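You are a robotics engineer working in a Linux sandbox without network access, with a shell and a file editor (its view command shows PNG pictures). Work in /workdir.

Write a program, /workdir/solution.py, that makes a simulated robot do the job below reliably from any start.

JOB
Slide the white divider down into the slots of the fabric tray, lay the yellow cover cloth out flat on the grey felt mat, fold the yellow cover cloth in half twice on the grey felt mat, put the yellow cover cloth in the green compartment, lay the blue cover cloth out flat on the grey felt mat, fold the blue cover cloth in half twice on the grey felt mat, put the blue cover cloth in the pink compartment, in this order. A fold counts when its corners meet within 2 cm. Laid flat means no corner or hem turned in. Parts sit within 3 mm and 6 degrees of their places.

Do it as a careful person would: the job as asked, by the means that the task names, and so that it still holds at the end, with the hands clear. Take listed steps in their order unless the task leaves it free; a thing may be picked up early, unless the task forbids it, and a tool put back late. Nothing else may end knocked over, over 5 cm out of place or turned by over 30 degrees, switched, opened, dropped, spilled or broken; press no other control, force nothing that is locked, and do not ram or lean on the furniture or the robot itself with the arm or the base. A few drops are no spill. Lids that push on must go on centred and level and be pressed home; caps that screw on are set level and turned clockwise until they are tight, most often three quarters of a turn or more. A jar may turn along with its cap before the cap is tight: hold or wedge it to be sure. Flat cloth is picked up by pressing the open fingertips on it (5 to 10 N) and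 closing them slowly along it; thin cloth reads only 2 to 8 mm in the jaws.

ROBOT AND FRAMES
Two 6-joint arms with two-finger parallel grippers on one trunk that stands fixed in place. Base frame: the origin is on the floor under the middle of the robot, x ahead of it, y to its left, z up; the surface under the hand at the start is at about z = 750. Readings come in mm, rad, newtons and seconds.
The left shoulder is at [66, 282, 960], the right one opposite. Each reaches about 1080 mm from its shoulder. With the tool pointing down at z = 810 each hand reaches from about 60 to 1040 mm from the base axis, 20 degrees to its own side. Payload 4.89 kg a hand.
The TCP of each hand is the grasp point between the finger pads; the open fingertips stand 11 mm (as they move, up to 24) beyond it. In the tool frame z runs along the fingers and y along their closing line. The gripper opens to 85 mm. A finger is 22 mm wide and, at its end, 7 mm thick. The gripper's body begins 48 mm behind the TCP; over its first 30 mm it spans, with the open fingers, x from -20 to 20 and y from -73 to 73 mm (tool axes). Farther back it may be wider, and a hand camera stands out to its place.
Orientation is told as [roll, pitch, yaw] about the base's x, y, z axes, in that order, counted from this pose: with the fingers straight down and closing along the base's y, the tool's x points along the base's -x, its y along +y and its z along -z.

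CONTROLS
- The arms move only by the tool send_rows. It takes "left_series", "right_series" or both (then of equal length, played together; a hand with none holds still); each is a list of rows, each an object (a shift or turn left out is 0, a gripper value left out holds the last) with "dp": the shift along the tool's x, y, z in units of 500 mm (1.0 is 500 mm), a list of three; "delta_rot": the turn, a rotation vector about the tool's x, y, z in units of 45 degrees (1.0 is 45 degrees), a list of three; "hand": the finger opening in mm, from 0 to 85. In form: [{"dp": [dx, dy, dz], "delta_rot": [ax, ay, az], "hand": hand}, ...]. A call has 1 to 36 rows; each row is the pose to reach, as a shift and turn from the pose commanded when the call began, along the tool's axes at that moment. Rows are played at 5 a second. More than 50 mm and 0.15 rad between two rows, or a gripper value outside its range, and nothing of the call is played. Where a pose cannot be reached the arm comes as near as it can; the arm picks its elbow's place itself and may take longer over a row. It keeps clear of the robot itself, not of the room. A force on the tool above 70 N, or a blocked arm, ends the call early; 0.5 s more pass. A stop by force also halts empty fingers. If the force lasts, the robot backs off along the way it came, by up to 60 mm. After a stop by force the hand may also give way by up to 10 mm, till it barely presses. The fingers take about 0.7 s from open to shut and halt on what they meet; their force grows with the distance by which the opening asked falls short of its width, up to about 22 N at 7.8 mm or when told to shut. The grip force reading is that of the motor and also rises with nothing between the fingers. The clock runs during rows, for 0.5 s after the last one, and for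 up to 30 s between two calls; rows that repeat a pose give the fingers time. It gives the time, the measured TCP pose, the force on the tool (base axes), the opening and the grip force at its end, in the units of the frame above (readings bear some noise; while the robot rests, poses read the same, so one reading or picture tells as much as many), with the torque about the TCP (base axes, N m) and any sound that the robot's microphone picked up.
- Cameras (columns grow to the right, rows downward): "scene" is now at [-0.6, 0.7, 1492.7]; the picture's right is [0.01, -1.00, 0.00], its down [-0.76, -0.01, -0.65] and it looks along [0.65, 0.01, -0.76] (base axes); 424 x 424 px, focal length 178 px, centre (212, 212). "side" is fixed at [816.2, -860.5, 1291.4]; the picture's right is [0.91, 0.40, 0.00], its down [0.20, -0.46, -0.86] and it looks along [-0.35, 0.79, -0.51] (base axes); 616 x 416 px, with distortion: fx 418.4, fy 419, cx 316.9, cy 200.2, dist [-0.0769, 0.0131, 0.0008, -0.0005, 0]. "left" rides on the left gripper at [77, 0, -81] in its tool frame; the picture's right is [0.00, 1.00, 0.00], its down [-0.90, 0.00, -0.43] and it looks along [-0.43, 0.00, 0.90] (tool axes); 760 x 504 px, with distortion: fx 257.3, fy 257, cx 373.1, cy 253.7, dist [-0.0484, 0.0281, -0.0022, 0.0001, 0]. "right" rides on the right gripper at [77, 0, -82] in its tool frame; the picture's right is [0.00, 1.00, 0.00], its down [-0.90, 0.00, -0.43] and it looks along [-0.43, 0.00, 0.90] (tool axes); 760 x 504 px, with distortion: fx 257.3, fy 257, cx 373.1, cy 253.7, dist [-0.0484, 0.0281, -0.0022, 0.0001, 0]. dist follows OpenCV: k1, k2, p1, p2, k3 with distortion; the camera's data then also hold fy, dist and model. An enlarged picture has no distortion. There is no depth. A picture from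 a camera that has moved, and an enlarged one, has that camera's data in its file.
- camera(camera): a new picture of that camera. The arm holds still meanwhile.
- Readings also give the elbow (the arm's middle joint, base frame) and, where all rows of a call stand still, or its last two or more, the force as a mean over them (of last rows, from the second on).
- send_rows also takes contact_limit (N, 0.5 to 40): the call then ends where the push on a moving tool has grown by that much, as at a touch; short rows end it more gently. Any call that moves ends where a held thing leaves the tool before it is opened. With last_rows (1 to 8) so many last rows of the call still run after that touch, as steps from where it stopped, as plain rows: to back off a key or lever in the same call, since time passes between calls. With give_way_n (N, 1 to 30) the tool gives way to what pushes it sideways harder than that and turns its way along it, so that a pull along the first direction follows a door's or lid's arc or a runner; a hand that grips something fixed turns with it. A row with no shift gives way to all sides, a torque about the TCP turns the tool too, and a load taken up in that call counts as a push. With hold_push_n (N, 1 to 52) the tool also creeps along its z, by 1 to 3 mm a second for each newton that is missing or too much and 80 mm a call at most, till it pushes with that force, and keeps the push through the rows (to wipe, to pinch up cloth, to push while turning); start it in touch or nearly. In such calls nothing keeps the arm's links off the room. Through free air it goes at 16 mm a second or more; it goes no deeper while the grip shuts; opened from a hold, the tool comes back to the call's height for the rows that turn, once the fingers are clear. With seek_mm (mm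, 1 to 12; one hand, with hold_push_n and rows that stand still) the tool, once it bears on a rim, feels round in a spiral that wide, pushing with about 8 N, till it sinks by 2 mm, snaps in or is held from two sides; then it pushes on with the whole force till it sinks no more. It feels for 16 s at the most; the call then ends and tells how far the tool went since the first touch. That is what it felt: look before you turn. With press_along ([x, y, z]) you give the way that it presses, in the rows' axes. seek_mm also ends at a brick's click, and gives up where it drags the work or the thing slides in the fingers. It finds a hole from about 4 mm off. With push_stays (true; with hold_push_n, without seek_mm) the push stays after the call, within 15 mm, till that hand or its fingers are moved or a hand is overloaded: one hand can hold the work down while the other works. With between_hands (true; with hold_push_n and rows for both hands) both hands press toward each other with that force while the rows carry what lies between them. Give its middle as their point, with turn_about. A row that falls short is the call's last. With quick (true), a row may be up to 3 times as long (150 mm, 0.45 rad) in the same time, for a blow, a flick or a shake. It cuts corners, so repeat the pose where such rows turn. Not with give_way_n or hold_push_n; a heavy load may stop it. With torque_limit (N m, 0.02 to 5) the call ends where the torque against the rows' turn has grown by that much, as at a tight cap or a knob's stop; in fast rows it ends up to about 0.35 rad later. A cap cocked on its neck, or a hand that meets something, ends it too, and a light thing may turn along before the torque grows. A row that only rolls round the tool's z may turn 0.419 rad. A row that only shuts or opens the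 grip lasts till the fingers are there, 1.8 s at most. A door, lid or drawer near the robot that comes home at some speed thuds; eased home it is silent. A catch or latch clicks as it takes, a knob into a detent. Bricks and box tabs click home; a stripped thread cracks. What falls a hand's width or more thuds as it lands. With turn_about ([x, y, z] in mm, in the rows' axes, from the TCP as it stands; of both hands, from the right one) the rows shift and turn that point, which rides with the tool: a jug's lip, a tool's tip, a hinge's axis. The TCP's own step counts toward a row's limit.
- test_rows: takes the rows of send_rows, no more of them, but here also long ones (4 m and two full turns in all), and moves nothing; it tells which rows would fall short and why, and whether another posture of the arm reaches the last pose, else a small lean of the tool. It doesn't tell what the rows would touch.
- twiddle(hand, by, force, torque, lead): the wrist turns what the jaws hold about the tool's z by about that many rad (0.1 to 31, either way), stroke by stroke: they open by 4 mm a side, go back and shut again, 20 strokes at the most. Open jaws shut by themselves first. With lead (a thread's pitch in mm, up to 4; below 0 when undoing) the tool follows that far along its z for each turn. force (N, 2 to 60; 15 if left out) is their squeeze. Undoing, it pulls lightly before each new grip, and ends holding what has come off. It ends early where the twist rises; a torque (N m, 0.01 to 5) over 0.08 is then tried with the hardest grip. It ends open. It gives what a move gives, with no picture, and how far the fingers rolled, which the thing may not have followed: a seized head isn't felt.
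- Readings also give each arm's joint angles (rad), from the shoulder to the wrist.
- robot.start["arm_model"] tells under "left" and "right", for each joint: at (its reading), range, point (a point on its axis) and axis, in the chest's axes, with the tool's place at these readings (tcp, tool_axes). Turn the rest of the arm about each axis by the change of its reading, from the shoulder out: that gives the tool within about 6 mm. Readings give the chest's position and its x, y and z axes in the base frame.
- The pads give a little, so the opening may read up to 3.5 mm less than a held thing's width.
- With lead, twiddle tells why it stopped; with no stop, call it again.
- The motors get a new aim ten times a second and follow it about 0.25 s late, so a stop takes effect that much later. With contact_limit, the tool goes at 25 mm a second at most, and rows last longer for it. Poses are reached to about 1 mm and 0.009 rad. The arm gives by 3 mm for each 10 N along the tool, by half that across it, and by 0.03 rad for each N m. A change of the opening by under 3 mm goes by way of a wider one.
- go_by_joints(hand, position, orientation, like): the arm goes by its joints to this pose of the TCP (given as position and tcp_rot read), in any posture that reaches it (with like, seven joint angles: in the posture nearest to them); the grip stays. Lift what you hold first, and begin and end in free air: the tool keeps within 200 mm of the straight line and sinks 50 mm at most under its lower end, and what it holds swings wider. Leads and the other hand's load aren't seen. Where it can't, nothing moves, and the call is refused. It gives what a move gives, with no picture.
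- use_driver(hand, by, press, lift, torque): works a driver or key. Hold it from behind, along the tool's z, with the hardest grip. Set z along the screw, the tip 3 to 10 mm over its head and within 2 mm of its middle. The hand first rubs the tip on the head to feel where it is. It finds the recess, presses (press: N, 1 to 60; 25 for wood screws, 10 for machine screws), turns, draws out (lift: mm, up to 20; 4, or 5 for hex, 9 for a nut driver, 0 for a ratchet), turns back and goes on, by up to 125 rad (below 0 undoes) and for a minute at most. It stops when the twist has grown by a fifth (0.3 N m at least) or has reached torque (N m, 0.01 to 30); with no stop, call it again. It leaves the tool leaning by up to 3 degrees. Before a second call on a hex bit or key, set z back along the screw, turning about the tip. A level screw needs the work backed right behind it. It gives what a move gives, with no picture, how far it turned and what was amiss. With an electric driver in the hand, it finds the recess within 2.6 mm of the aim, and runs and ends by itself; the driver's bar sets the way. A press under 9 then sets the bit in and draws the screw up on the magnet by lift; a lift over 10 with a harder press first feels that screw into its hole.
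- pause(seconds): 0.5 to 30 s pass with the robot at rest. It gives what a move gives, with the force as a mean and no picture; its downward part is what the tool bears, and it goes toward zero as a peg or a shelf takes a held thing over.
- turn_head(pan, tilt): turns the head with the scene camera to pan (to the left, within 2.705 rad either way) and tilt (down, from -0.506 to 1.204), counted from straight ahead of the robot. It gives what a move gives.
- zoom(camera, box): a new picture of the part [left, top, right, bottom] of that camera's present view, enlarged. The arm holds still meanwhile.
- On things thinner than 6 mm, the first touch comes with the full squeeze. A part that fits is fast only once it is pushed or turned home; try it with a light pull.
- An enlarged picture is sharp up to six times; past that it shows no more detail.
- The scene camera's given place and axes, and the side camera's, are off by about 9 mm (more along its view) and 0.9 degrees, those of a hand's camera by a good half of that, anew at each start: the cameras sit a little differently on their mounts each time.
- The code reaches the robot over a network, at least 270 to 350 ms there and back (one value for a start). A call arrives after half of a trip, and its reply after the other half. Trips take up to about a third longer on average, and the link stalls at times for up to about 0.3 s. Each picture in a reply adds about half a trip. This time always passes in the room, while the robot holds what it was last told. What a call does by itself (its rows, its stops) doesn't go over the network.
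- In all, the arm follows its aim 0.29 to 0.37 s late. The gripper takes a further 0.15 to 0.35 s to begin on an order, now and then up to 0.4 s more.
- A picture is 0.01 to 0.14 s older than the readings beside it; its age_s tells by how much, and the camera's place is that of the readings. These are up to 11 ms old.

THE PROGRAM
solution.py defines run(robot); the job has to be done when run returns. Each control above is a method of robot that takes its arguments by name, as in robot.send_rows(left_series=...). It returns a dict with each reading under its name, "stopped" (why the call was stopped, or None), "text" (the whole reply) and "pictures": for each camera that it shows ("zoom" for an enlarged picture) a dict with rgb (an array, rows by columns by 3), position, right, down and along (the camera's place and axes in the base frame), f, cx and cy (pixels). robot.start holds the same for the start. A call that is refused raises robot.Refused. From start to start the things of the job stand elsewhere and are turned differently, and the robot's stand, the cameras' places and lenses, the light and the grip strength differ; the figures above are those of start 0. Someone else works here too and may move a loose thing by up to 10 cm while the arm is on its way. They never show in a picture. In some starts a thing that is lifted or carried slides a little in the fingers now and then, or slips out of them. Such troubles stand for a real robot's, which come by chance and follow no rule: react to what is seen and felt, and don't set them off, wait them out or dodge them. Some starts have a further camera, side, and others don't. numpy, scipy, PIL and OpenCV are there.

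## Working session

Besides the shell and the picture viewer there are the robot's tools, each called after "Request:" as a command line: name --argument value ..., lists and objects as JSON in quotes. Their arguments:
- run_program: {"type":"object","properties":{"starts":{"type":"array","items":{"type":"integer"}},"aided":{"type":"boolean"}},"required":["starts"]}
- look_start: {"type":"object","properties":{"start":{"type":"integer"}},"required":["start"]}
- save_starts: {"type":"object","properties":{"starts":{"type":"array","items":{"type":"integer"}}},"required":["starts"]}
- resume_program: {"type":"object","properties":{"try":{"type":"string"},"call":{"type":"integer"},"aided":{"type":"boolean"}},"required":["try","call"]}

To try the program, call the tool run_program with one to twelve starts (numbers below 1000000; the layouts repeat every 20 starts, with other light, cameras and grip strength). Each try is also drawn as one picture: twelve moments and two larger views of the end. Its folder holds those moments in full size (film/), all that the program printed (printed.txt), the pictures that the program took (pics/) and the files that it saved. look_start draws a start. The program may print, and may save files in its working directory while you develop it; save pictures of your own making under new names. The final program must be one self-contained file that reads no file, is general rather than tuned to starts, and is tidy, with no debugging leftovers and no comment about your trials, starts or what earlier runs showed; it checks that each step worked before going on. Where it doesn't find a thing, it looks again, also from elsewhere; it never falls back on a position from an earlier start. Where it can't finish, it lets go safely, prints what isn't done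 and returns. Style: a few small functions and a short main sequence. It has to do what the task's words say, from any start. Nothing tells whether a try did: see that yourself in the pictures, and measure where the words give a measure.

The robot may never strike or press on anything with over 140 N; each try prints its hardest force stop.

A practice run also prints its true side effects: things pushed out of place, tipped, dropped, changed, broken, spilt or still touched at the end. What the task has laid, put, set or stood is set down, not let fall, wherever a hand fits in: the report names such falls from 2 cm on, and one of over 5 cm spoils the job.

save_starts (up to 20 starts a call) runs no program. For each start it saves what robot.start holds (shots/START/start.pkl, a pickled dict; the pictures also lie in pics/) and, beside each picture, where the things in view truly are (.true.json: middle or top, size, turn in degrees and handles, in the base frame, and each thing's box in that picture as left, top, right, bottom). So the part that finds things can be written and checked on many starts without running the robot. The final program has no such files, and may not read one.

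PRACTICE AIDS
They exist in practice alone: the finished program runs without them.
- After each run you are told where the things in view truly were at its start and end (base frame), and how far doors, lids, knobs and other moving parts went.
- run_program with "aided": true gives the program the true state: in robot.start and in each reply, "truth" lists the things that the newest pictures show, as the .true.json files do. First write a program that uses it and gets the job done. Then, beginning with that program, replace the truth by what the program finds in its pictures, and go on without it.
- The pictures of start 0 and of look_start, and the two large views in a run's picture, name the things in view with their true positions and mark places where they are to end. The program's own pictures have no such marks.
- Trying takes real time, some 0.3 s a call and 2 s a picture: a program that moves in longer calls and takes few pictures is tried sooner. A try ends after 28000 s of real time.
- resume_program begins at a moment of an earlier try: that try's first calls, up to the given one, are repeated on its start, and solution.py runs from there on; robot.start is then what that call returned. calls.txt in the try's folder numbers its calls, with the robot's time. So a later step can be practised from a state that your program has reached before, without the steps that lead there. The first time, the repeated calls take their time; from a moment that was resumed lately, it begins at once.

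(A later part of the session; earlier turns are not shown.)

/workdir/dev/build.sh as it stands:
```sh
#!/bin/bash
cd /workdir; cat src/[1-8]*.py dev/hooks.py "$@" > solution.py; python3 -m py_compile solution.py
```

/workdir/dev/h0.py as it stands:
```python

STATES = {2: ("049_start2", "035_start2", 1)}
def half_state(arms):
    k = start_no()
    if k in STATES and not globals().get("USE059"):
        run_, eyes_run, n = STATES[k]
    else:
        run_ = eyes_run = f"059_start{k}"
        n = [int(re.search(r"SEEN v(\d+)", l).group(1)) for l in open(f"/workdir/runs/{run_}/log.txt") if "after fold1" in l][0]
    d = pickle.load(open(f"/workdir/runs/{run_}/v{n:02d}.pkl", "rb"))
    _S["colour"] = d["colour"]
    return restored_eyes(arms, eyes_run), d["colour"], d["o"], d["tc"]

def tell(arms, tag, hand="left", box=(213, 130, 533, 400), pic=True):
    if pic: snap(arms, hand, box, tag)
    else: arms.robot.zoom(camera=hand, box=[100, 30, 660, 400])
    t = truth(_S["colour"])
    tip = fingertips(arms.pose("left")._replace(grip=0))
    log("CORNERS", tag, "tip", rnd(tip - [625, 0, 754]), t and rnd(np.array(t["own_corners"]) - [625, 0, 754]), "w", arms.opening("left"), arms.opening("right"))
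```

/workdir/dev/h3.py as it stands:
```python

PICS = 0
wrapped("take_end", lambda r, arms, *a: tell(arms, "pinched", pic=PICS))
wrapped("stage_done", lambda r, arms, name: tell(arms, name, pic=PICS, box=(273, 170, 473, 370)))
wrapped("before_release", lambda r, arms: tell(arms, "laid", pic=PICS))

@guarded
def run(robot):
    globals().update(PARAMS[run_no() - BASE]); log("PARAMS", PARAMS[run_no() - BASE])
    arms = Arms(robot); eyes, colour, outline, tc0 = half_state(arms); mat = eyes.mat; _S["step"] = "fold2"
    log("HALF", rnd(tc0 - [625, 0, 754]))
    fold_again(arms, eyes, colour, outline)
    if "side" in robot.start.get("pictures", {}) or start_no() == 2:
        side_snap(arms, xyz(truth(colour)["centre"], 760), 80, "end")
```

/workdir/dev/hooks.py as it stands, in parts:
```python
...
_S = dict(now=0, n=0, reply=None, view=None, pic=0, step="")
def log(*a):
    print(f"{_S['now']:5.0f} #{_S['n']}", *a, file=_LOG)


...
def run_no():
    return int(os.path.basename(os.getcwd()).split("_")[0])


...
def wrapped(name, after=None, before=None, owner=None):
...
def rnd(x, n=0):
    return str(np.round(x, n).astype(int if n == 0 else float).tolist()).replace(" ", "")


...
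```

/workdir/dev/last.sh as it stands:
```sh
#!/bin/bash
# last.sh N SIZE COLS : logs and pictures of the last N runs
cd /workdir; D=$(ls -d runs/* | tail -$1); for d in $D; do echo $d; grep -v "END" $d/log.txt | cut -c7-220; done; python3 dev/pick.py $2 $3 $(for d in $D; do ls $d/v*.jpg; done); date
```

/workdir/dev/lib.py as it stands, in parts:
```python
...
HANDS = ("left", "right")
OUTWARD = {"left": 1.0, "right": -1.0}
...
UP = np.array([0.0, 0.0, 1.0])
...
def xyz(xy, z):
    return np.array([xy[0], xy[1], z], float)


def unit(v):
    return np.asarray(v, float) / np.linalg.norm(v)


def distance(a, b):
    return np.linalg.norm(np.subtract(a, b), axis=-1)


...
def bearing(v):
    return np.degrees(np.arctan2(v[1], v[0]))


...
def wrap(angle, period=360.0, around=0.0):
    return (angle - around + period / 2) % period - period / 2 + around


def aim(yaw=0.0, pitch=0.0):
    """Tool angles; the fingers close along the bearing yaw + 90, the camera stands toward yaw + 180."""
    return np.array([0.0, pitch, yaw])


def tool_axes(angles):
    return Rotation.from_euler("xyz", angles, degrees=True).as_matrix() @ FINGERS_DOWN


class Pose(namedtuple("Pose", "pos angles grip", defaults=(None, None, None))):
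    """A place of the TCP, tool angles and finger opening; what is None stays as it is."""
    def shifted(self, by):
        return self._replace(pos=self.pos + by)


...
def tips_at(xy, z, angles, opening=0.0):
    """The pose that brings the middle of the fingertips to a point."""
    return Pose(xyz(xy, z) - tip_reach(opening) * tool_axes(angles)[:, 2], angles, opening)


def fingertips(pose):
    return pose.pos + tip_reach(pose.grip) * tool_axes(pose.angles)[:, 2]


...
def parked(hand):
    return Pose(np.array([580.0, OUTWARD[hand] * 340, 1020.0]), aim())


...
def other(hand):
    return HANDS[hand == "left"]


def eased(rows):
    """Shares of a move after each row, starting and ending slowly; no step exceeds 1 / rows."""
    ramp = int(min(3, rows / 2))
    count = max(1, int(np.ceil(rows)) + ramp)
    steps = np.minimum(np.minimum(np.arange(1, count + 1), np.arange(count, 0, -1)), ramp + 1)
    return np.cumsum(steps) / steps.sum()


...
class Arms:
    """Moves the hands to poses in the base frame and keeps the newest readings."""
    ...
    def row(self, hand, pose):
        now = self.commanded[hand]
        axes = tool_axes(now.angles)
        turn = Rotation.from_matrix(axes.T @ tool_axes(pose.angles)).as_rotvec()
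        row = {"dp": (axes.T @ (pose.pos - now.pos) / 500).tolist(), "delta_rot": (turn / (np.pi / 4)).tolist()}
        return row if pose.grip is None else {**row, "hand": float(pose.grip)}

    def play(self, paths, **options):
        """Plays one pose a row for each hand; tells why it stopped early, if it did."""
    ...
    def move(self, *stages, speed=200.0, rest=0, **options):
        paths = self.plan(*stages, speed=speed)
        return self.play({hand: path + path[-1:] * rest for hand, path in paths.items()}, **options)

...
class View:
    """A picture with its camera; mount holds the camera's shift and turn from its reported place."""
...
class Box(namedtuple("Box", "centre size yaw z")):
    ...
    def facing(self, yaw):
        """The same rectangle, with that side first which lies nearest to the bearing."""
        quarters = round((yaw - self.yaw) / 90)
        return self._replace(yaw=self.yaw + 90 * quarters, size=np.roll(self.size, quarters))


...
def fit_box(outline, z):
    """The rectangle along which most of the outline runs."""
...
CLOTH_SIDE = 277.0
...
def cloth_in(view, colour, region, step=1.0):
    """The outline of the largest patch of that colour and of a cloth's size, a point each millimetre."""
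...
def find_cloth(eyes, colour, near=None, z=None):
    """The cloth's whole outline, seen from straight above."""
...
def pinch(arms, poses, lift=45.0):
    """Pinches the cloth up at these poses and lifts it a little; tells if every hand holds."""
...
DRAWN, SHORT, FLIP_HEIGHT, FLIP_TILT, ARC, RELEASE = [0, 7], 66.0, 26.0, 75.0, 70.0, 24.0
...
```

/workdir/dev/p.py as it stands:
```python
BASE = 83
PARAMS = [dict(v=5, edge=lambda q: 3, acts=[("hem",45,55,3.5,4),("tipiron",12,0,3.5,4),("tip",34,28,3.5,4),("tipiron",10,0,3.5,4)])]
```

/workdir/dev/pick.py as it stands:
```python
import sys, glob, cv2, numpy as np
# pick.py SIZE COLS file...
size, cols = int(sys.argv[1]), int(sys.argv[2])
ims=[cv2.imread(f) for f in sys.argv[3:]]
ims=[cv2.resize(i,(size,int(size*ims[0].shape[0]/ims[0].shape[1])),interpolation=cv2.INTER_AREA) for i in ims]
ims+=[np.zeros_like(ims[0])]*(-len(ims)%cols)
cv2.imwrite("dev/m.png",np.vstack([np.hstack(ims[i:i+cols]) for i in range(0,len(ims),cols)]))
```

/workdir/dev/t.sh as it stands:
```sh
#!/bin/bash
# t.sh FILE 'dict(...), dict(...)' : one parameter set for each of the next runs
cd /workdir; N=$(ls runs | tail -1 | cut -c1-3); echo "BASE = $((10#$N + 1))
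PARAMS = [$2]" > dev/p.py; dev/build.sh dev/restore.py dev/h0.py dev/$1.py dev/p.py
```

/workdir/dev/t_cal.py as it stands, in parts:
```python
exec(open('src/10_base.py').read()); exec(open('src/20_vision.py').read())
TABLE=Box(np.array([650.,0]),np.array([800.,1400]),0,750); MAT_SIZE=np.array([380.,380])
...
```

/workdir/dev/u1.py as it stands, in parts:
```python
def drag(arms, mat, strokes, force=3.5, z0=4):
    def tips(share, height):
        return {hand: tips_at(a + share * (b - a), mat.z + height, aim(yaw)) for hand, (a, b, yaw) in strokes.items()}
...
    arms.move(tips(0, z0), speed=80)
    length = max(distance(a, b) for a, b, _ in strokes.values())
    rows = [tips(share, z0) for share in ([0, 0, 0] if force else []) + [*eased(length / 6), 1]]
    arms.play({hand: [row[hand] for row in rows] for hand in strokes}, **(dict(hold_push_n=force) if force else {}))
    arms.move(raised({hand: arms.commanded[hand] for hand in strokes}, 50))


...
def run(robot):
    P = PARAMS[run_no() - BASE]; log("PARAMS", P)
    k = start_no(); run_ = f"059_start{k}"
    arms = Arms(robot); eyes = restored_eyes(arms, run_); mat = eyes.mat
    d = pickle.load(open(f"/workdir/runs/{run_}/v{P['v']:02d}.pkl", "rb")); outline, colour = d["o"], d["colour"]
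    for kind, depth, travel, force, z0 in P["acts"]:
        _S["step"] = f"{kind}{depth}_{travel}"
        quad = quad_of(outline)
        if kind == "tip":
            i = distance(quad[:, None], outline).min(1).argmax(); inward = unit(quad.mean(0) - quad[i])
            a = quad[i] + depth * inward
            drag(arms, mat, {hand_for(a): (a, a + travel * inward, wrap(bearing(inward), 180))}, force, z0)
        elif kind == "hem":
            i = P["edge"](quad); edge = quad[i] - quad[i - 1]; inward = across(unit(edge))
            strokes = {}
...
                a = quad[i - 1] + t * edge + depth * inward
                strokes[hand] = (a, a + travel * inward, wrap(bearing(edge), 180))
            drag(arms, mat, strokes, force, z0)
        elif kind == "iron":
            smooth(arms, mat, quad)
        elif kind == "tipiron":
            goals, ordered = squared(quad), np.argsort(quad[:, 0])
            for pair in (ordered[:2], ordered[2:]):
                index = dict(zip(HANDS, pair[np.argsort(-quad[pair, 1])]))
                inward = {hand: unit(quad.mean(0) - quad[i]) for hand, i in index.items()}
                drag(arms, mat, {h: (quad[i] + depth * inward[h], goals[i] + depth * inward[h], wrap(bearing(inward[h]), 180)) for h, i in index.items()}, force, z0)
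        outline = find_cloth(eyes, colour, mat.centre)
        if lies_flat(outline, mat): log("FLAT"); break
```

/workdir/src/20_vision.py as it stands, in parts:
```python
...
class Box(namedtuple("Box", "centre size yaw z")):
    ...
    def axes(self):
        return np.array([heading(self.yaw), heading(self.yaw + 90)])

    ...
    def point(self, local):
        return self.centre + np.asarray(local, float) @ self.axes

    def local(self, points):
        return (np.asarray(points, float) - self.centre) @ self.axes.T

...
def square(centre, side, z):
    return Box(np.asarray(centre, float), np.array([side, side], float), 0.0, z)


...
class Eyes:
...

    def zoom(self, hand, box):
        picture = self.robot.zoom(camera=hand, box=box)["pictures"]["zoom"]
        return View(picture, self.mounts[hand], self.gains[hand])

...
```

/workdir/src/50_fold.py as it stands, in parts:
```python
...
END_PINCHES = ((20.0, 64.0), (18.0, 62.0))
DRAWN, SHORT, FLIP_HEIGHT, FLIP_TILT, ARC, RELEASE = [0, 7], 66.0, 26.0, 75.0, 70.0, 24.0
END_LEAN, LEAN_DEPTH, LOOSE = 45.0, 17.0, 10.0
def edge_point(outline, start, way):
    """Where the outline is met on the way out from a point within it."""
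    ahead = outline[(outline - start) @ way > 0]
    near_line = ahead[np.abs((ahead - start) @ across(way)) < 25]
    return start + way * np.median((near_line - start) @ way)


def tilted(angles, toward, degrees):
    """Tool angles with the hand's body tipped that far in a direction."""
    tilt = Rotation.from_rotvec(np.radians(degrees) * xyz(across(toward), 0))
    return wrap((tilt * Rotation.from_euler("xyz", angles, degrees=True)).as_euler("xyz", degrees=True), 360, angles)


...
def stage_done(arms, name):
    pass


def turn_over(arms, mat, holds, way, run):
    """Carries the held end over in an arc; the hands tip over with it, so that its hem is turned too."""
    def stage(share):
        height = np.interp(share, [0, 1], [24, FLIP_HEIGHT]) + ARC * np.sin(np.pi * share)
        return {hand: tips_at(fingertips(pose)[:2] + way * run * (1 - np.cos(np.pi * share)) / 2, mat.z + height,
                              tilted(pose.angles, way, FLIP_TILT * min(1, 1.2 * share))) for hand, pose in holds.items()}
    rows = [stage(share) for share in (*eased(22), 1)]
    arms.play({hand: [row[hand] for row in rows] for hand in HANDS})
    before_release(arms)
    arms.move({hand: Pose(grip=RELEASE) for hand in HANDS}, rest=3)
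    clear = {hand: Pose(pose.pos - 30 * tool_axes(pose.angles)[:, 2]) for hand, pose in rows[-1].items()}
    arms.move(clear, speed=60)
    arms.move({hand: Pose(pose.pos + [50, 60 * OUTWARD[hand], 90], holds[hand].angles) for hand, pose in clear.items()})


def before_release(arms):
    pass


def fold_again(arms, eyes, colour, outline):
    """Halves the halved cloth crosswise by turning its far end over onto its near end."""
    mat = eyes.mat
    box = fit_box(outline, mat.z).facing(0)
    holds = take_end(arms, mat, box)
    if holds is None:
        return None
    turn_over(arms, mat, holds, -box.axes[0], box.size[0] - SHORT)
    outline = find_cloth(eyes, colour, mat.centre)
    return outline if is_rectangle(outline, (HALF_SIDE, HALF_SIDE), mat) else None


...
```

Request:
resume_program --try "059_start0" --call 77 --aided true

```text
start 0: the program ran to its end; ended at 213 s after 3 calls; force stops 0; side effects: none; picture: runs/082_start0/film.png
truly, at the start (base frame, mm): white divider middle [593.0, -469.0, 779.0], turned 9.0 degrees; yellow cover cloth middle [556.0, 307.0, 767.0], its own corners [[517.0, 301.0, 752.0], [540.0, 397.0, 751.0], [505.0, 247.0, 774.0], [600.0, 181.0, 751.0]], 27% lying open; grey felt mat top [625.0, -15.0, 754.0], turned -90.0 degrees; green compartment top [723.0, -315.0, 757.0], turned -90.0 degrees; blue cover cloth middle [750.0, 308.0, 766.0], its own corners [[645.0, 335.0, 751.0], [712.0, 268.0, 751.0], [785.0, 182.0, 751.0], [804.0, 389.0, 751.0]], 35% lying open; pink compartment top [544.0, -315.0, 757.0], turned -90.0 degrees; fabric tray middle [633.0, -315.0, 770.0], turned -90.0 degrees; slotted stand middle [593.0, -469.0, 760.0], turned -81.0 degrees; light switch rocker middle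 [1036.0, 200.0, 1143.0], turned to 7.0 degrees (shut -7.0, open 7.0)
truly, at the end (base frame, mm): white divider middle [593.0, -469.0, 779.0], turned 9.0 degrees; yellow cover cloth middle [654.0, -57.0, 757.0], its own corners [[776.0, 93.0, 758.0], [503.0, 63.0, 755.0], [534.0, -152.0, 755.0], [803.0, -176.0, 755.0]], 92% lying open; grey felt mat top [625.0, -15.0, 754.0], turned -90.0 degrees; green compartment top [723.0, -315.0, 757.0], turned -90.0 degrees; blue cover cloth middle [750.0, 308.0, 766.0], its own corners [[645.0, 335.0, 751.0], [712.0, 268.0, 751.0], [785.0, 182.0, 751.0], [804.0, 389.0, 751.0]], 35% lying open; pink compartment top [544.0, -315.0, 757.0], turned -90.0 degrees; fabric tray middle [633.0, -315.0, 770.0], turned -90.0 degrees
truly, parts that move: light switch rocker turns from -7 (shut) to 7 (open) degrees: 7 at the start, 7 to 7 on the way, 7 at the end
```

```bash
cd /workdir; dev/last.sh 1 400 4
```

```text
runs/082_start0
#0 PARAMS {'v': 5, 'edge': <function <lambda> at 0x7f7764ba91c0>, 'acts': [('hem', 45, 55, 3.5, 4), ('tipiron', 12, 0, 3.5, 4), ('tip', 34, 28, 3.5, 4), ('tipiron', 10, 0, 3.5, 4)]}
#1 !! left hand out of reach, approached as far as the arm can: row 12 (row 12: the arm would meet the other arm; short by 9.0 w=0.1,84.9
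#2 !! left hand out of reach, approached as far as the arm can: row 1 (row 1: the arm would meet the other arm; short by 3.0 m w=0.1,84.9
#3 EXC Traceback (most recent call last):
 "solution.py", line 1160, in run
(Logged(robot))
^^^^^^^^^^^^^^^
 "solution.py", line 1334, in run
ag(arms, mat, strokes, force, z0)
~~^^^^^^^^^^^^^^^^^^^^^^^^^^^^^^^
 "solution.py", line 1311, in drag
ms.play({hand: [row[hand] for row in rows] for hand in strokes}, **(dict(hold_push_n=force) if force else {}))
~~~~~~~^^^^^^^^^^^^^^^^^^^^^^^^^^^^^^^^^^^^^^^^^^^^^^^^^^^^^^^^^^^^^^^^^^^^^^^^^^^^^^^^^^^^^^^^^^^^^^^^^^^^^^^
 "solution.py", line 146, in play
lf.readings = self.robot.send_rows(**series, **options)
              ~~~~~~~~~~~~~~~~~~~~^^^^^^^^^^^^^^^^^^^^^
 "solution.py", line 1142, in call
= f(**kw)
turn self._answer()
     ~~~~~~~~~~~~^^
ise Refused(got["refused"])
d: row 1 steps farther than a row can; nothing moved

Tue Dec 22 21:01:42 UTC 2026ls: cannot access 'runs/082_start0/v*.jpg': No such file or directory
Traceback (most recent call last):
  File "/workdir/dev/pick.py", line 6, in <module>
    ims+=[np.zeros_like(ims[0])]*(-len(ims)%cols)
                        ~~~^^^
IndexError: list index out of range
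```

View /workdir/dev/m.png

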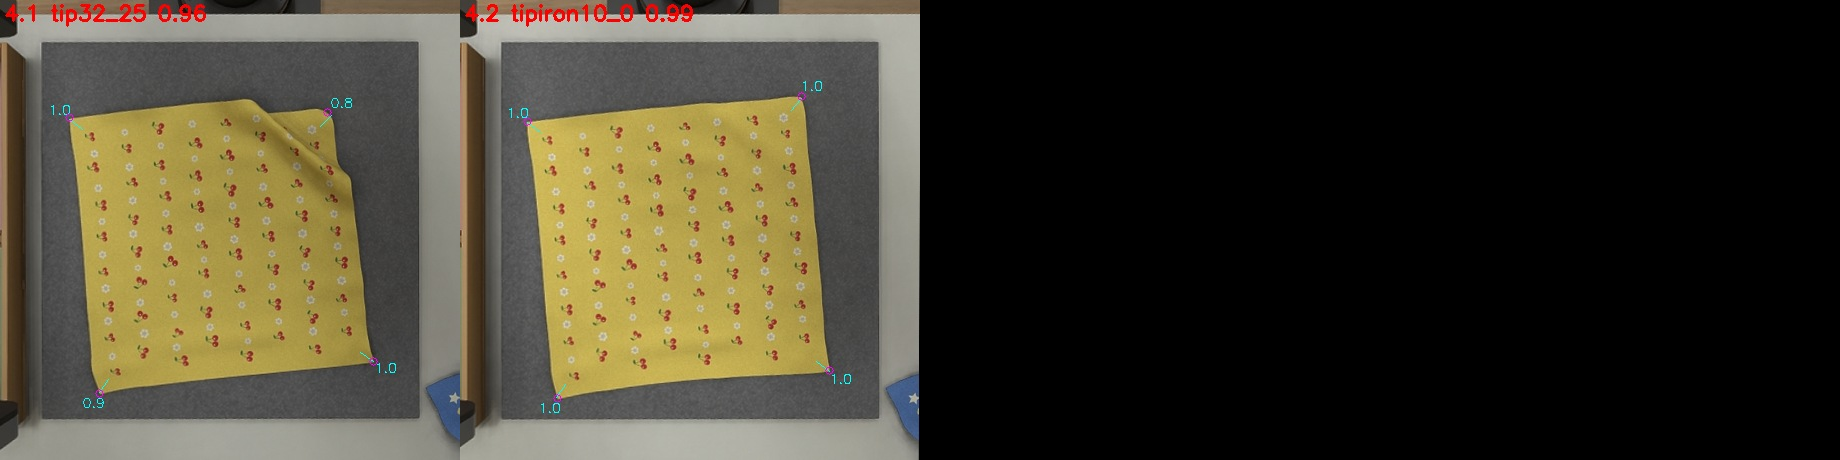

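```bash
cd /workdir; python3 - <<'E'
s=open('dev/u1.py').read()
s=s.replace("    arms.move(tips(0, 60))\n","    arms.move({**{hand: parked(hand) for hand in HANDS}, **tips(0, 60)})\n")
s=s.replace('for hand, t in zip(HANDS, P.get("at", (0.5,))):','for hand, t in zip(HANDS[::-1], P.get("at", (0.5,))):')
open('dev/u1.py','w').write(s)
E
dev/t.sh u1 'dict(v=5, edge=lambda q: 3, acts=[("hem",45,55,3.5,4),("tipiron",12,0,3.5,4),("tip",34,28,3.5,4),("tipiron",10,0,3.5,4)])'
```

```text
(no output)
```

Request:
resume_program --try "059_start0" --call 77 --aided true

```text
start 0: the program ran to its end; ended at 295 s after 32 calls; force stops 0; side effects: none; picture: runs/083_start0/film.png
truly, at the start (base frame, mm): white divider middle [593.0, -469.0, 779.0], turned 9.0 degrees; yellow cover cloth middle [556.0, 307.0, 767.0], its own corners [[517.0, 301.0, 752.0], [540.0, 397.0, 751.0], [505.0, 247.0, 774.0], [600.0, 181.0, 751.0]], 27% lying open; grey felt mat top [625.0, -15.0, 754.0], turned -90.0 degrees; green compartment top [723.0, -315.0, 757.0], turned -90.0 degrees; blue cover cloth middle [750.0, 308.0, 766.0], its own corners [[645.0, 335.0, 751.0], [712.0, 268.0, 751.0], [785.0, 182.0, 751.0], [804.0, 389.0, 751.0]], 35% lying open; pink compartment top [544.0, -315.0, 757.0], turned -90.0 degrees; fabric tray middle [633.0, -315.0, 770.0], turned -90.0 degrees; slotted stand middle [593.0, -469.0, 760.0], turned -81.0 degrees; light switch rocker middle [1036.0, 200.0, 1143.0], turned to 7.0 degrees (shut -7.0, open 7.0)
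truly, at the end (base frame, mm): white divider middle [593.0, -469.0, 779.0], turned 9.0 degrees; yellow cover cloth middle [657.0, -49.0, 757.0], its own corners [[784.0, 98.0, 758.0], [513.0, 70.0, 755.0], [536.0, -174.0, 755.0], [801.0, -179.0, 755.0]], 95% lying open; grey felt mat top [625.0, -15.0, 754.0], turned -90.0 degrees; green compartment top [723.0, -315.0, 757.0], turned -90.0 degrees; blue cover cloth middle [750.0, 308.0, 766.0], its own corners [[645.0, 335.0, 751.0], [712.0, 268.0, 751.0], [785.0, 182.0, 751.0], [804.0, 389.0, 751.0]], 35% lying open; pink compartment top [544.0, -315.0, 757.0], turned -90.0 degrees; fabric tray middle [633.0, -315.0, 770.0], turned -90.0 degrees
truly, parts that move: light switch rocker turns from -7 (shut) to 7 (open) degrees: 7 at the start, 7 to 7 on the way, 7 at the end
```

```bash
cd /workdir; dev/last.sh 1 400 4
```

```text
runs/083_start0
#0 PARAMS {'v': 5, 'edge': <function <lambda> at 0x7f14643491c0>, 'acts': [('hem', 45, 55, 3.5, 4), ('tipiron', 12, 0, 3.5, 4), ('tip', 34, 28, 3.5, 4), ('tipiron', 10, 0, 3.5, 4)]}
#6 SEEN v1 yellow after hem45_55 A=0.81 sh[2,4,12,13] [256,279,228,247] | open 0.82 top 779 err[3,2,20,24] z[4,1,1,1]
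#16 SEEN v2 yellow after tipiron12_0 A=0.91 sh[2,2,4,1] [261,266,275,244] | open 0.92 top 772 err[15,3,2,8] z[1,4,1,1]
#22 SEEN v3 yellow after tip34_28 A=0.87 sh[2,4,2,1] [260,268,258,213] | open 0.88 top 774 err[14,4,11,7] z[1,4,1,1]
#32 SEEN v4 yellow after tipiron10_0 A=0.93 sh[1,1,1,0] [272,276,271,244] | open 0.95 top 771 err[3,1,1,5] z[1,4,1,1]
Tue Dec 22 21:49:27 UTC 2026
```

View /workdir/dev/m.png

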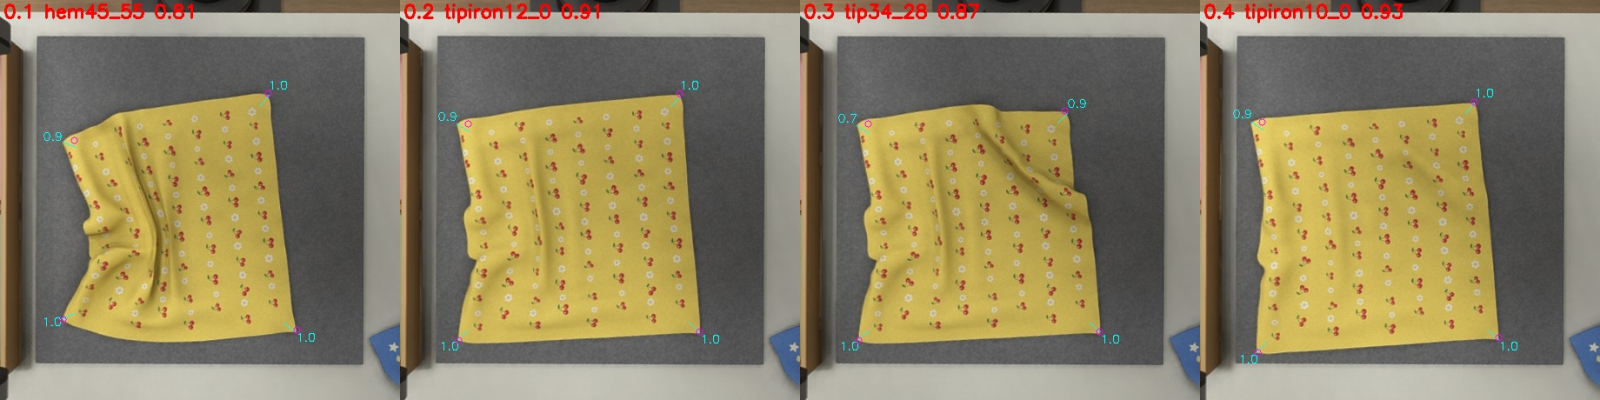

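```bash
cd /workdir; python3 - <<'E'
s=open('dev/u1.py').read()
s=s.replace('''        elif kind == "iron":''','''        elif kind == "unroll":
            ordered = np.argsort(quad[:, 0]); short = distance(quad[:, None], outline).min(1)
            for pair in (ordered[:2], ordered[2:]):
                strokes = {}
                for hand, i in zip(HANDS, pair[np.argsort(-quad[pair, 1])]):
                    sides = quad[[i - 1, (i + 1) % 4]] - quad[i]; ways = np.array([unit(s) for s in sides])
                    lack = CLOTH_SIDE - np.linalg.norm(sides, axis=1); lack = np.where(lack > 14, lack, 0)
                    if short[i] > 7 or lack.any():
                        a = quad[i] + (depth + 0.55 * lack) @ ways
                        b = a + (18 * (short[i] > 7) + travel * lack) @ ways
                        strokes[hand] = (a, b, wrap(bearing(b - a), 180))
                log("UNROLL", strokes)
                if strokes: drag(arms, mat, strokes, force, z0)
        elif kind == "iron":''')
open('dev/u1.py','w').write(s)
E
dev/t.sh u1 'dict(v=5, acts=[("unroll",23,1.3,3.5,4),("tipiron",10,0,3.5,4),("tipiron",10,0,3.5,4)])'
```

```text
(no output)
```

Request:
resume_program --try "059_start0" --call 77 --aided true

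```text
start 0: the program ran to its end; ended at 276 s after 26 calls; force stops 0; side effects: none; picture: runs/084_start0/film.png
truly, at the start (base frame, mm): white divider middle [593.0, -469.0, 779.0], turned 9.0 degrees; yellow cover cloth middle [556.0, 307.0, 767.0], its own corners [[517.0, 301.0, 752.0], [540.0, 397.0, 751.0], [505.0, 247.0, 774.0], [600.0, 181.0, 751.0]], 27% lying open; grey felt mat top [625.0, -15.0, 754.0], turned -90.0 degrees; green compartment top [723.0, -315.0, 757.0], turned -90.0 degrees; blue cover cloth middle [750.0, 308.0, 766.0], its own corners [[645.0, 335.0, 751.0], [712.0, 268.0, 751.0], [785.0, 182.0, 751.0], [804.0, 389.0, 751.0]], 35% lying open; pink compartment top [544.0, -315.0, 757.0], turned -90.0 degrees; fabric tray middle [633.0, -315.0, 770.0], turned -90.0 degrees; slotted stand middle [593.0, -469.0, 760.0], turned -81.0 degrees; light switch rocker middle [1036.0, 200.0, 1143.0], turned to 7.0 degrees (shut -7.0, open 7.0)
truly, at the end (base frame, mm): white divider middle [593.0, -469.0, 779.0], turned 9.0 degrees; yellow cover cloth middle [650.0, -56.0, 756.0], its own corners [[776.0, 94.0, 758.0], [501.0, 69.0, 755.0], [524.0, -177.0, 755.0], [796.0, -184.0, 755.0]], 96% lying open; grey felt mat top [625.0, -15.0, 754.0], turned -90.0 degrees; green compartment top [723.0, -315.0, 757.0], turned -90.0 degrees; blue cover cloth middle [750.0, 308.0, 766.0], its own corners [[645.0, 335.0, 751.0], [712.0, 268.0, 751.0], [785.0, 182.0, 751.0], [804.0, 389.0, 751.0]], 35% lying open; pink compartment top [544.0, -315.0, 757.0], turned -90.0 degrees; fabric tray middle [633.0, -315.0, 770.0], turned -90.0 degrees
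truly, parts that move: light switch rocker turns from -7 (shut) to 7 (open) degrees: 7 at the start, 7 to 7 on the way, 7 at the end
```

```bash
cd /workdir; dev/last.sh 1 400 4
```

```text
runs/084_start0
#0 PARAMS {'v': 5, 'acts': [('unroll', 23, 1.3, 3.5, 4), ('tipiron', 10, 0, 3.5, 4), ('tipiron', 10, 0, 3.5, 4)]}
#0 UNROLL {'left': (array([530.12940303,  24.24124874]), array([535.56719841, -20.90578199]), np.float64(-83.1320165994712)), 'right': (array([ 549.09317525, -134.09622255]), array([543.65537988, -88.94919183]), np
#4 UNROLL {}
#6 SEEN v1 yellow after unroll23_1.3 A=0.86 sh[3,5,1,3] [275,277,207,272] | open 0.86 top 773 err[2,5,14,5] z[4,1,1,1]
#16 SEEN v2 yellow after tipiron10_0 A=0.94 sh[1,1,0,1] [266,276,253,275] | open 0.95 top 770 err[1,2,10,10] z[4,1,1,1]
#26 SEEN v3 yellow after tipiron10_0 A=0.95 sh[1,0,2,1] [275,266,276,257] | open 0.96 top 770 err[12,1,0,10] z[1,4,1,1]
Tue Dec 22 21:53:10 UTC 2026
```

View /workdir/dev/m.png

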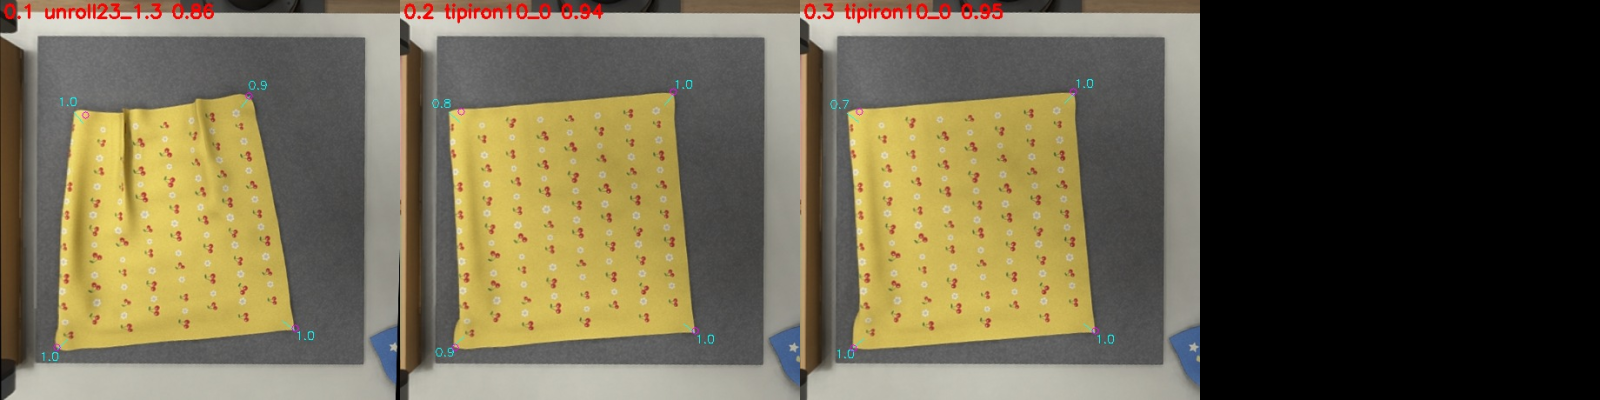

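```bash
cd /workdir; cp -r src old/src_2155; python3 - <<'E'
s=open('src/20_vision.py').read()
s=s.replace('''    def zoom(self, hand, box):''','''    def glance(self, hand):
        return View(self.robot.camera(camera=hand)["pictures"][hand], self.mounts[hand], self.gains[hand])

    def zoom(self, hand, box):''')
open('src/20_vision.py','w').write(s)

s=open('src/50_fold.py').read()
a=s.index('def turn_over('); b=s.index('def before_release')
s=s[:a]+'''def near_corner(outline, box, side):
    """The near corner of the halved cloth on one side, in the axes of its box, from its straight edges."""
    inside = box.point([55 - box.size[0] / 2, side * 25])
    return np.array([box.local(edge_point(outline, inside, way))[k]
                     for k, way in enumerate((-box.axes[0], side * box.axes[1]))])


def lower_half_shifts(eyes, colour, outline, box):
    """How far each near corner has moved from the outline, as the hand's camera on that side sees it."""
    shifts = {}
    for hand in HANDS:
        seen = cloth_in(eyes.glance(hand), colour, square(box.point([-box.size[0] / 2, 0]), 260, box.z + 4))
        shifts[hand] = near_corner(seen, box, OUTWARD[hand]) - near_corner(outline, box, OUTWARD[hand])
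    return shifts


def turn_over(arms, eyes, colour, outline, box):
    """Carries the held end over in an arc; the hands tip over with it, so that its hem is turned too."""
    holds = {hand: arms.commanded[hand].shifted(xyz(TAUT * box.axes[0], 0))._replace(grip=0) for hand in HANDS}
    starts = {hand: box.local(fingertips(pose)[:2]) for hand, pose in holds.items()}

    def stage(share, shifts):
        height = np.interp(share, [0, 1], [24, FLIP_HEIGHT]) + ARC * np.sin(np.pi * share)
        goals = {hand: start * [-1, 1] + [HEM[hand], ASIDE] + shifts[hand] * [2, 1] * max(0, 2 * share - 1)
                 for hand, start in starts.items()}
        return {hand: tips_at(box.point(starts[hand] + (goals[hand] - starts[hand]) * (1 - np.cos(np.pi * share)) / 2),
                              box.z + height, tilted(pose.angles, -box.axes[0], FLIP_TILT * min(1, 1.2 * share)))
                for hand, pose in holds.items()}

    def carry(first, shifts):
        rows = [stage(first + share / 2, shifts) for share in (*eased(10), 1)]
        arms.play({hand: [row[hand] for row in rows] for hand in HANDS})

    arms.move(holds, speed=40, rest=1)
    stage_done(arms, "taut")
    carry(0.0, {hand: np.zeros(2) for hand in HANDS})
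    stage_done(arms, "mid")
    carry(0.5, lower_half_shifts(eyes, colour, outline, box))
    before_release(arms)
    arms.move({hand: Pose(grip=RELEASE) for hand in HANDS}, rest=3)
    clear = {hand: Pose(pose.pos - 30 * tool_axes(pose.angles)[:, 2]) for hand, pose in arms.commanded.items()}
    arms.move(clear, speed=60)
    arms.move({hand: Pose(pose.pos + [50, 60 * OUTWARD[hand], 90], holds[hand].angles) for hand, pose in clear.items()})


'''+s[b:]
s=s.replace("    turn_over(arms, mat, holds, -box.axes[0], box.size[0] - SHORT)\n","    turn_over(arms, eyes, colour, outline, box)\n")
s=s.replace("DRAWN, SHORT, FLIP_HEIGHT, FLIP_TILT, ARC, RELEASE = [0, 7], 66.0, 26.0, 75.0, 70.0, 24.0","DRAWN, FLIP_HEIGHT, FLIP_TILT, ARC, RELEASE = [0, 7], 26.0, 75.0, 70.0, 24.0\nTAUT, HEM, ASIDE = 12.0, {\"left\": 28.0, \"right\": 28.0}, 5.0")
open('src/50_fold.py','w').write(s)
s=open('dev/h3.py').read()
s=s.replace('wrapped("before_release"','wrapped("lower_half_shifts", lambda r, *a: log("SHIFTS", *[rnd(v) for v in r.values()]))\nwrapped("before_release"')
s=s.replace('wrapped("stage_done", lambda r, arms, name: tell(arms, name, pic=PICS, box=(273, 170, 473, 370)))','wrapped("stage_done", lambda r, arms, name: name in ("taut", "mid") and tell(arms, name, pic=PICS, box=(273, 170, 473, 370)))')
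s=s.replace('wrapped("take_end", lambda r, arms, *a: tell(arms, "pinched", pic=PICS))\n','')
open('dev/h3.py','w').write(s)
E
dev/t.sh h3 'dict(), dict(), dict()'
```

```text
(no output)
```

Request:
resume_program --try "059_start10" --call 93 --aided true

```text
start 10: the program ran to its end; ended at 303 s after 27 calls; force stops 0; side effects: none; picture: runs/085_start10/film.png
truly, at the start (base frame, mm): white divider middle [629.0, -497.0, 779.0], turned 21.0 degrees; yellow cover cloth middle [556.0, 307.0, 767.0], its own corners [[517.0, 301.0, 752.0], [540.0, 397.0, 751.0], [505.0, 247.0, 774.0], [600.0, 181.0, 751.0]], 27% lying open; grey felt mat top [625.0, -15.0, 754.0], turned -90.0 degrees; green compartment top [723.0, -315.0, 757.0], turned -90.0 degrees; blue cover cloth middle [750.0, 308.0, 766.0], its own corners [[645.0, 335.0, 751.0], [712.0, 268.0, 751.0], [785.0, 182.0, 751.0], [804.0, 389.0, 751.0]], 35% lying open; pink compartment top [544.0, -315.0, 757.0], turned -90.0 degrees; fabric tray middle [633.0, -315.0, 770.0], turned -90.0 degrees; slotted stand middle [629.0, -497.0, 760.0], turned -69.0 degrees; light switch rocker middle [1036.0, 200.0, 1143.0], turned to 7.0 degrees (shut -7.0, open 7.0)
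truly, at the end (base frame, mm): white divider middle [629.0, -497.0, 779.0], turned 21.0 degrees; yellow cover cloth middle [573.0, -42.0, 761.0], its own corners [[554.0, 36.0, 779.0], [512.0, 18.0, 761.0], [512.0, 13.0, 760.0], [577.0, 14.0, 774.0]], 24% lying open; grey felt mat top [625.0, -15.0, 754.0], turned -90.0 degrees; green compartment top [723.0, -315.0, 757.0], turned -90.0 degrees; blue cover cloth middle [750.0, 308.0, 766.0], its own corners [[645.0, 335.0, 751.0], [712.0, 268.0, 751.0], [785.0, 182.0, 751.0], [804.0, 389.0, 751.0]], 35% lying open; pink compartment top [544.0, -315.0, 757.0], turned -90.0 degrees; fabric tray middle [633.0, -315.0, 770.0], turned -90.0 degrees
truly, parts that move: light switch rocker turns from -7 (shut) to 7 (open) degrees: 7 at the start, 7 to 7 on the way, 7 at the end
```

```bash
cd /workdir; dev/last.sh 1 460 4
```

```text
runs/085_start10
#0 PARAMS {}
#0 HALF [[139,14,6],[-135,14,7],[-134,8,7],[141,13,6]]
#14 PINCH fold2 True r[757,-109]y-45o62 w1.9 g25
#16 CORNERS taut tip [135,-2,12] [[143,5,15],[-115,18,8],[-115,13,7],[142,6,15]] w 3.2 1.9
#18 CORNERS mid tip [14,-1,93] [[18,6,100],[-112,18,7],[-113,13,7],[17,6,100]] w 3.2 1.9
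#20 SHIFTS [21,5] [21,6]
#22 CORNERS laid tip [-64,6,24] [[-64,14,32],[-112,18,7],[-113,13,7],[-65,14,31]] w 3.2 1.9
#27 SEEN v1 yellow after fold2 A=0.23 box[147,124] around[160,127] short[9,1,6,5] dent-8 | open 0.24 top 791 SPREAD 66 flat65 [[15,16,29],[-27,-2,11],[-27,-7,10],[38,-6,24]]
#27 RESULT fold2 False
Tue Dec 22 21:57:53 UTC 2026
```

```bash
cd /workdir; ls runs/085_start10/pics runs/085_start10/film; cat runs/085_start10/calls.txt | tail -14; python3 - <<'E'
import cv2,glob,numpy as np
fs=sorted(glob.glob('/workdir/runs/085_start10/pics/*_zoom.png'))
ims=[cv2.resize(cv2.imread(f),(600,400)) for f in fs[-4:]]
cv2.imwrite('/workdir/dev/m.png',np.vstack([np.hstack(ims[:2]),np.hstack(ims[2:])]))
E
```

```text
runs/085_start10/film:
00_245s.png
01_245s.png
02_260s.png
03_260s.png
04_260s.png
05_278s.png
06_278s.png
07_293s.png
08_293s.png
09_293s.png
10_303s.png
11_303s.png

runs/085_start10/pics:
121_zoom.json
121_zoom.png
139_zoom.json
139_zoom.png
141_zoom.json
141_zoom.png
142_left.json
142_left.png
143_right.json
143_right.png
145_zoom.json
145_zoom.png
151_zoom.json
151_zoom.png
107 279.5 s send_rows
108 281.1 s send_rows
109 281.4 s zoom
110 285.3 s send_rows
111 285.6 s zoom
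112 286.1 s camera
113 286.7 s camera
114 290.7 s send_rows
115 291.0 s zoom
116 293.4 s send_rows
117 295.1 s send_rows
118 298.7 s send_rows
119 302.3 s send_rows
120 302.6 s zoom
```

View /workdir/dev/m.png

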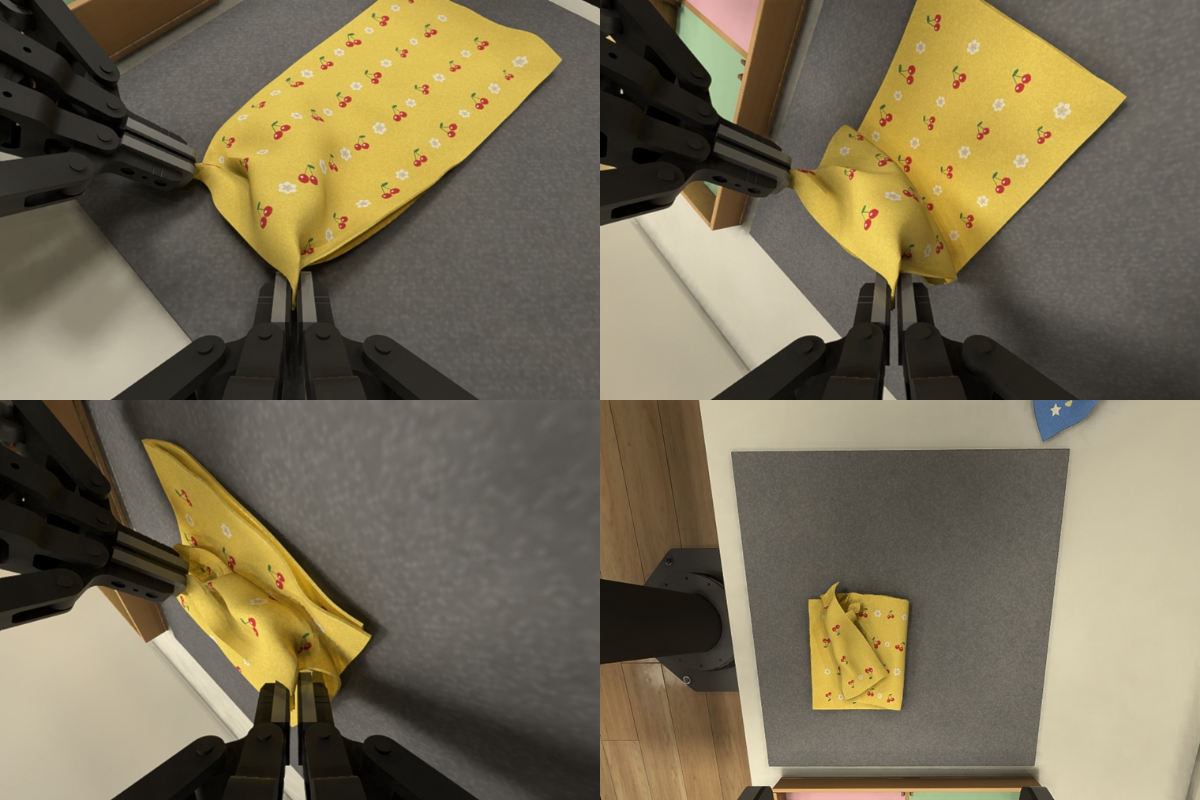

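```bash
cd /workdir; cat > dev/h4.py <<'E'

PICS = 0
DEPTH, OPEN, APEX, LOW, YAW, TILT, MORE, REL, PAT, SIDE = 20, 64, 88, 13, 90, 0, 0, 22, 1, 0

def pat(arms, mat, box, sides=(1,)):
    for side in sides:
        tip = box.point(box.size / 2 * [-1, side]); inward = unit([1, -side] @ box.axes); hand = "left" if side > 0 else "right"
        ang = aim(wrap(bearing(inward), 180))
        arms.move({other(hand): parked(other(hand)), hand: tips_at(tip + 45 * inward, mat.z + 70, ang)})
        arms.move({hand: tips_at(tip + 45 * inward, mat.z + 17, ang)}, {hand: tips_at(tip + 10 * inward, mat.z + 11, ang)}, speed=60)
        arms.play({hand: [arms.commanded[hand]] * 6}, hold_push_n=4)
        arms.move({hand: Pose(arms.commanded[hand].pos + 60 * UP)})

@guarded
def run(robot):
    globals().update(PARAMS[run_no() - BASE]); log("PARAMS", PARAMS[run_no() - BASE])
    arms = Arms(robot); eyes, colour, outline, tc0 = half_state(arms); mat = eyes.mat; _S["step"] = "fold2"
    log("HALF", rnd(tc0 - [625, 0, 754]))
    box = fit_box(outline, mat.z).facing(0); holds = {}
    for hand in HANDS:
        side = OUTWARD[hand]; inward = unit([-1, -side] @ box.axes)
        tip = box.point(box.size / 2 * [1, side] + (DRAWN if side < 0 else 0) * np.ones(2))
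        holds[hand] = tips_at(tip + DEPTH * inward, mat.z + 5, aim(bearing(inward)), OPEN)
    arms.move({"left": holds["left"].shifted(80 * UP), "right": holds["right"].shifted([0, -90, 100])})
    for hand in HANDS:
        pinch(arms, {hand: holds[hand]}, lift=6)
    tell(arms, "pinched", pic=PICS, box=(273, 170, 473, 370))
    starts = {hand: box.local(fingertips(pose)[:2]) for hand, pose in holds.items()}
    shifts = {hand: np.zeros(2) for hand in HANDS}
    def stage(share):
        height = np.interp(share, [0, 0.45, 0.55, 1], [14, APEX, APEX, LOW])
        turn = np.interp(share, [0.1, 0.8], [0, 1])
        goals = {hand: start * [-1, 1] + [-MORE, SIDE] + shifts[hand] for hand, start in starts.items()}
        return {hand: tips_at(box.point(starts[hand] + (goals[hand] - starts[hand]) * share), mat.z + height,
                              tilted(pose.angles + aim(OUTWARD[hand] * YAW * turn), -box.axes[0], TILT * turn)) for hand, pose in holds.items()}
    rows = [stage(share) for share in (*eased(24), 1)]
    arms.play({hand: [row[hand] for row in rows] for hand in HANDS})
    tell(arms, "laid", pic=PICS, box=(213, 110, 533, 400))
    arms.move({hand: Pose(grip=REL) for hand in HANDS}, rest=3)
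    arms.move({hand: Pose(pose.pos - 60 * tool_axes(pose.angles)[:, 2]) for hand, pose in arms.commanded.items()}, speed=80)
    outline = find_cloth(eyes, colour, mat.centre)
    if PAT:
        pat(arms, mat, fit_box(outline, mat.z).facing(0))
        outline = find_cloth(eyes, colour, mat.centre)
E
dev/t.sh h4 'dict(PICS=1), dict(PICS=1)'
```

```text
(no output)
```

Request:
resume_program --try "059_start10" --call 93 --aided true

```text
start 10: the program ran to its end; ended at 314 s after 26 calls; force stops 0; side effects: none; picture: runs/086_start10/film.png
truly, at the start (base frame, mm): white divider middle [629.0, -497.0, 779.0], turned 21.0 degrees; yellow cover cloth middle [556.0, 307.0, 767.0], its own corners [[517.0, 301.0, 752.0], [540.0, 397.0, 751.0], [505.0, 247.0, 774.0], [600.0, 181.0, 751.0]], 27% lying open; grey felt mat top [625.0, -15.0, 754.0], turned -90.0 degrees; green compartment top [723.0, -315.0, 757.0], turned -90.0 degrees; blue cover cloth middle [750.0, 308.0, 766.0], its own corners [[645.0, 335.0, 751.0], [712.0, 268.0, 751.0], [785.0, 182.0, 751.0], [804.0, 389.0, 751.0]], 35% lying open; pink compartment top [544.0, -315.0, 757.0], turned -90.0 degrees; fabric tray middle [633.0, -315.0, 770.0], turned -90.0 degrees; slotted stand middle [629.0, -497.0, 760.0], turned -69.0 degrees; light switch rocker middle [1036.0, 200.0, 1143.0], turned to 7.0 degrees (shut -7.0, open 7.0)
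truly, at the end (base frame, mm): white divider middle [629.0, -497.0, 779.0], turned 21.0 degrees; yellow cover cloth middle [541.0, -45.0, 764.0], its own corners [[512.0, 28.0, 755.0], [494.0, 15.0, 757.0], [495.0, 10.0, 755.0], [515.0, 28.0, 759.0]], 21% lying open; grey felt mat top [625.0, -15.0, 754.0], turned -90.0 degrees; green compartment top [723.0, -315.0, 757.0], turned -90.0 degrees; blue cover cloth middle [750.0, 308.0, 766.0], its own corners [[645.0, 335.0, 751.0], [712.0, 268.0, 751.0], [785.0, 182.0, 751.0], [804.0, 389.0, 751.0]], 35% lying open; pink compartment top [544.0, -315.0, 757.0], turned -90.0 degrees; fabric tray middle [633.0, -315.0, 770.0], turned -90.0 degrees
truly, parts that move: light switch rocker turns from -7 (shut) to 7 (open) degrees: 7 at the start, 7 to 7 on the way, 7 at the end
```

Request:
resume_program --try "049_start2" --call 133 --aided true

```text
start 2: the program ran to its end; ended at 424 s after 25 calls; force stops 0; side effects: none; picture: runs/087_start2/film.png
truly, at the start (base frame, mm): white divider middle [615.0, -475.0, 779.0], turned -13.0 degrees; yellow cover cloth middle [556.0, 307.0, 767.0], its own corners [[517.0, 301.0, 752.0], [540.0, 397.0, 751.0], [505.0, 247.0, 774.0], [600.0, 181.0, 751.0]], 27% lying open; grey felt mat top [625.0, -15.0, 754.0], turned -90.0 degrees; green compartment top [723.0, -315.0, 757.0], turned -90.0 degrees; blue cover cloth middle [750.0, 308.0, 766.0], its own corners [[645.0, 335.0, 751.0], [712.0, 268.0, 751.0], [785.0, 182.0, 751.0], [804.0, 389.0, 751.0]], 35% lying open; pink compartment top [544.0, -315.0, 757.0], turned -90.0 degrees; fabric tray middle [633.0, -315.0, 770.0], turned -90.0 degrees; slotted stand middle [615.0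, -475.0, 760.0], turned -103.0 degrees; light switch rocker middle [1036.0, 200.0, 1143.0], turned to 7.0 degrees (shut -7.0, open 7.0)
truly, at the end (base frame, mm): white divider middle [632.0, -315.0, 780.0], turned -90.0 degrees; yellow cover cloth middle [529.0, -55.0, 763.0], its own corners [[487.0, -3.0, 755.0], [491.0, -2.0, 755.0], [457.0, 2.0, 756.0], [437.0, -9.0, 759.0]], 26% lying open; grey felt mat top [625.0, -15.0, 754.0], turned -90.0 degrees; green compartment top [722.0, -315.0, 757.0], turned -90.0 degrees; blue cover cloth middle [750.0, 308.0, 766.0], its own corners [[645.0, 335.0, 751.0], [712.0, 268.0, 751.0], [785.0, 182.0, 751.0], [804.0, 389.0, 751.0]], 35% lying open; pink compartment top [543.0, -315.0, 757.0], turned -90.0 degrees; fabric tray middle [633.0, -315.0, 770.0], turned -90.0 degrees
truly, parts that move: light switch rocker turns from -7 (shut) to 7 (open) degrees: 7 at the start, 7 to 7 on the way, 7 at the end
```

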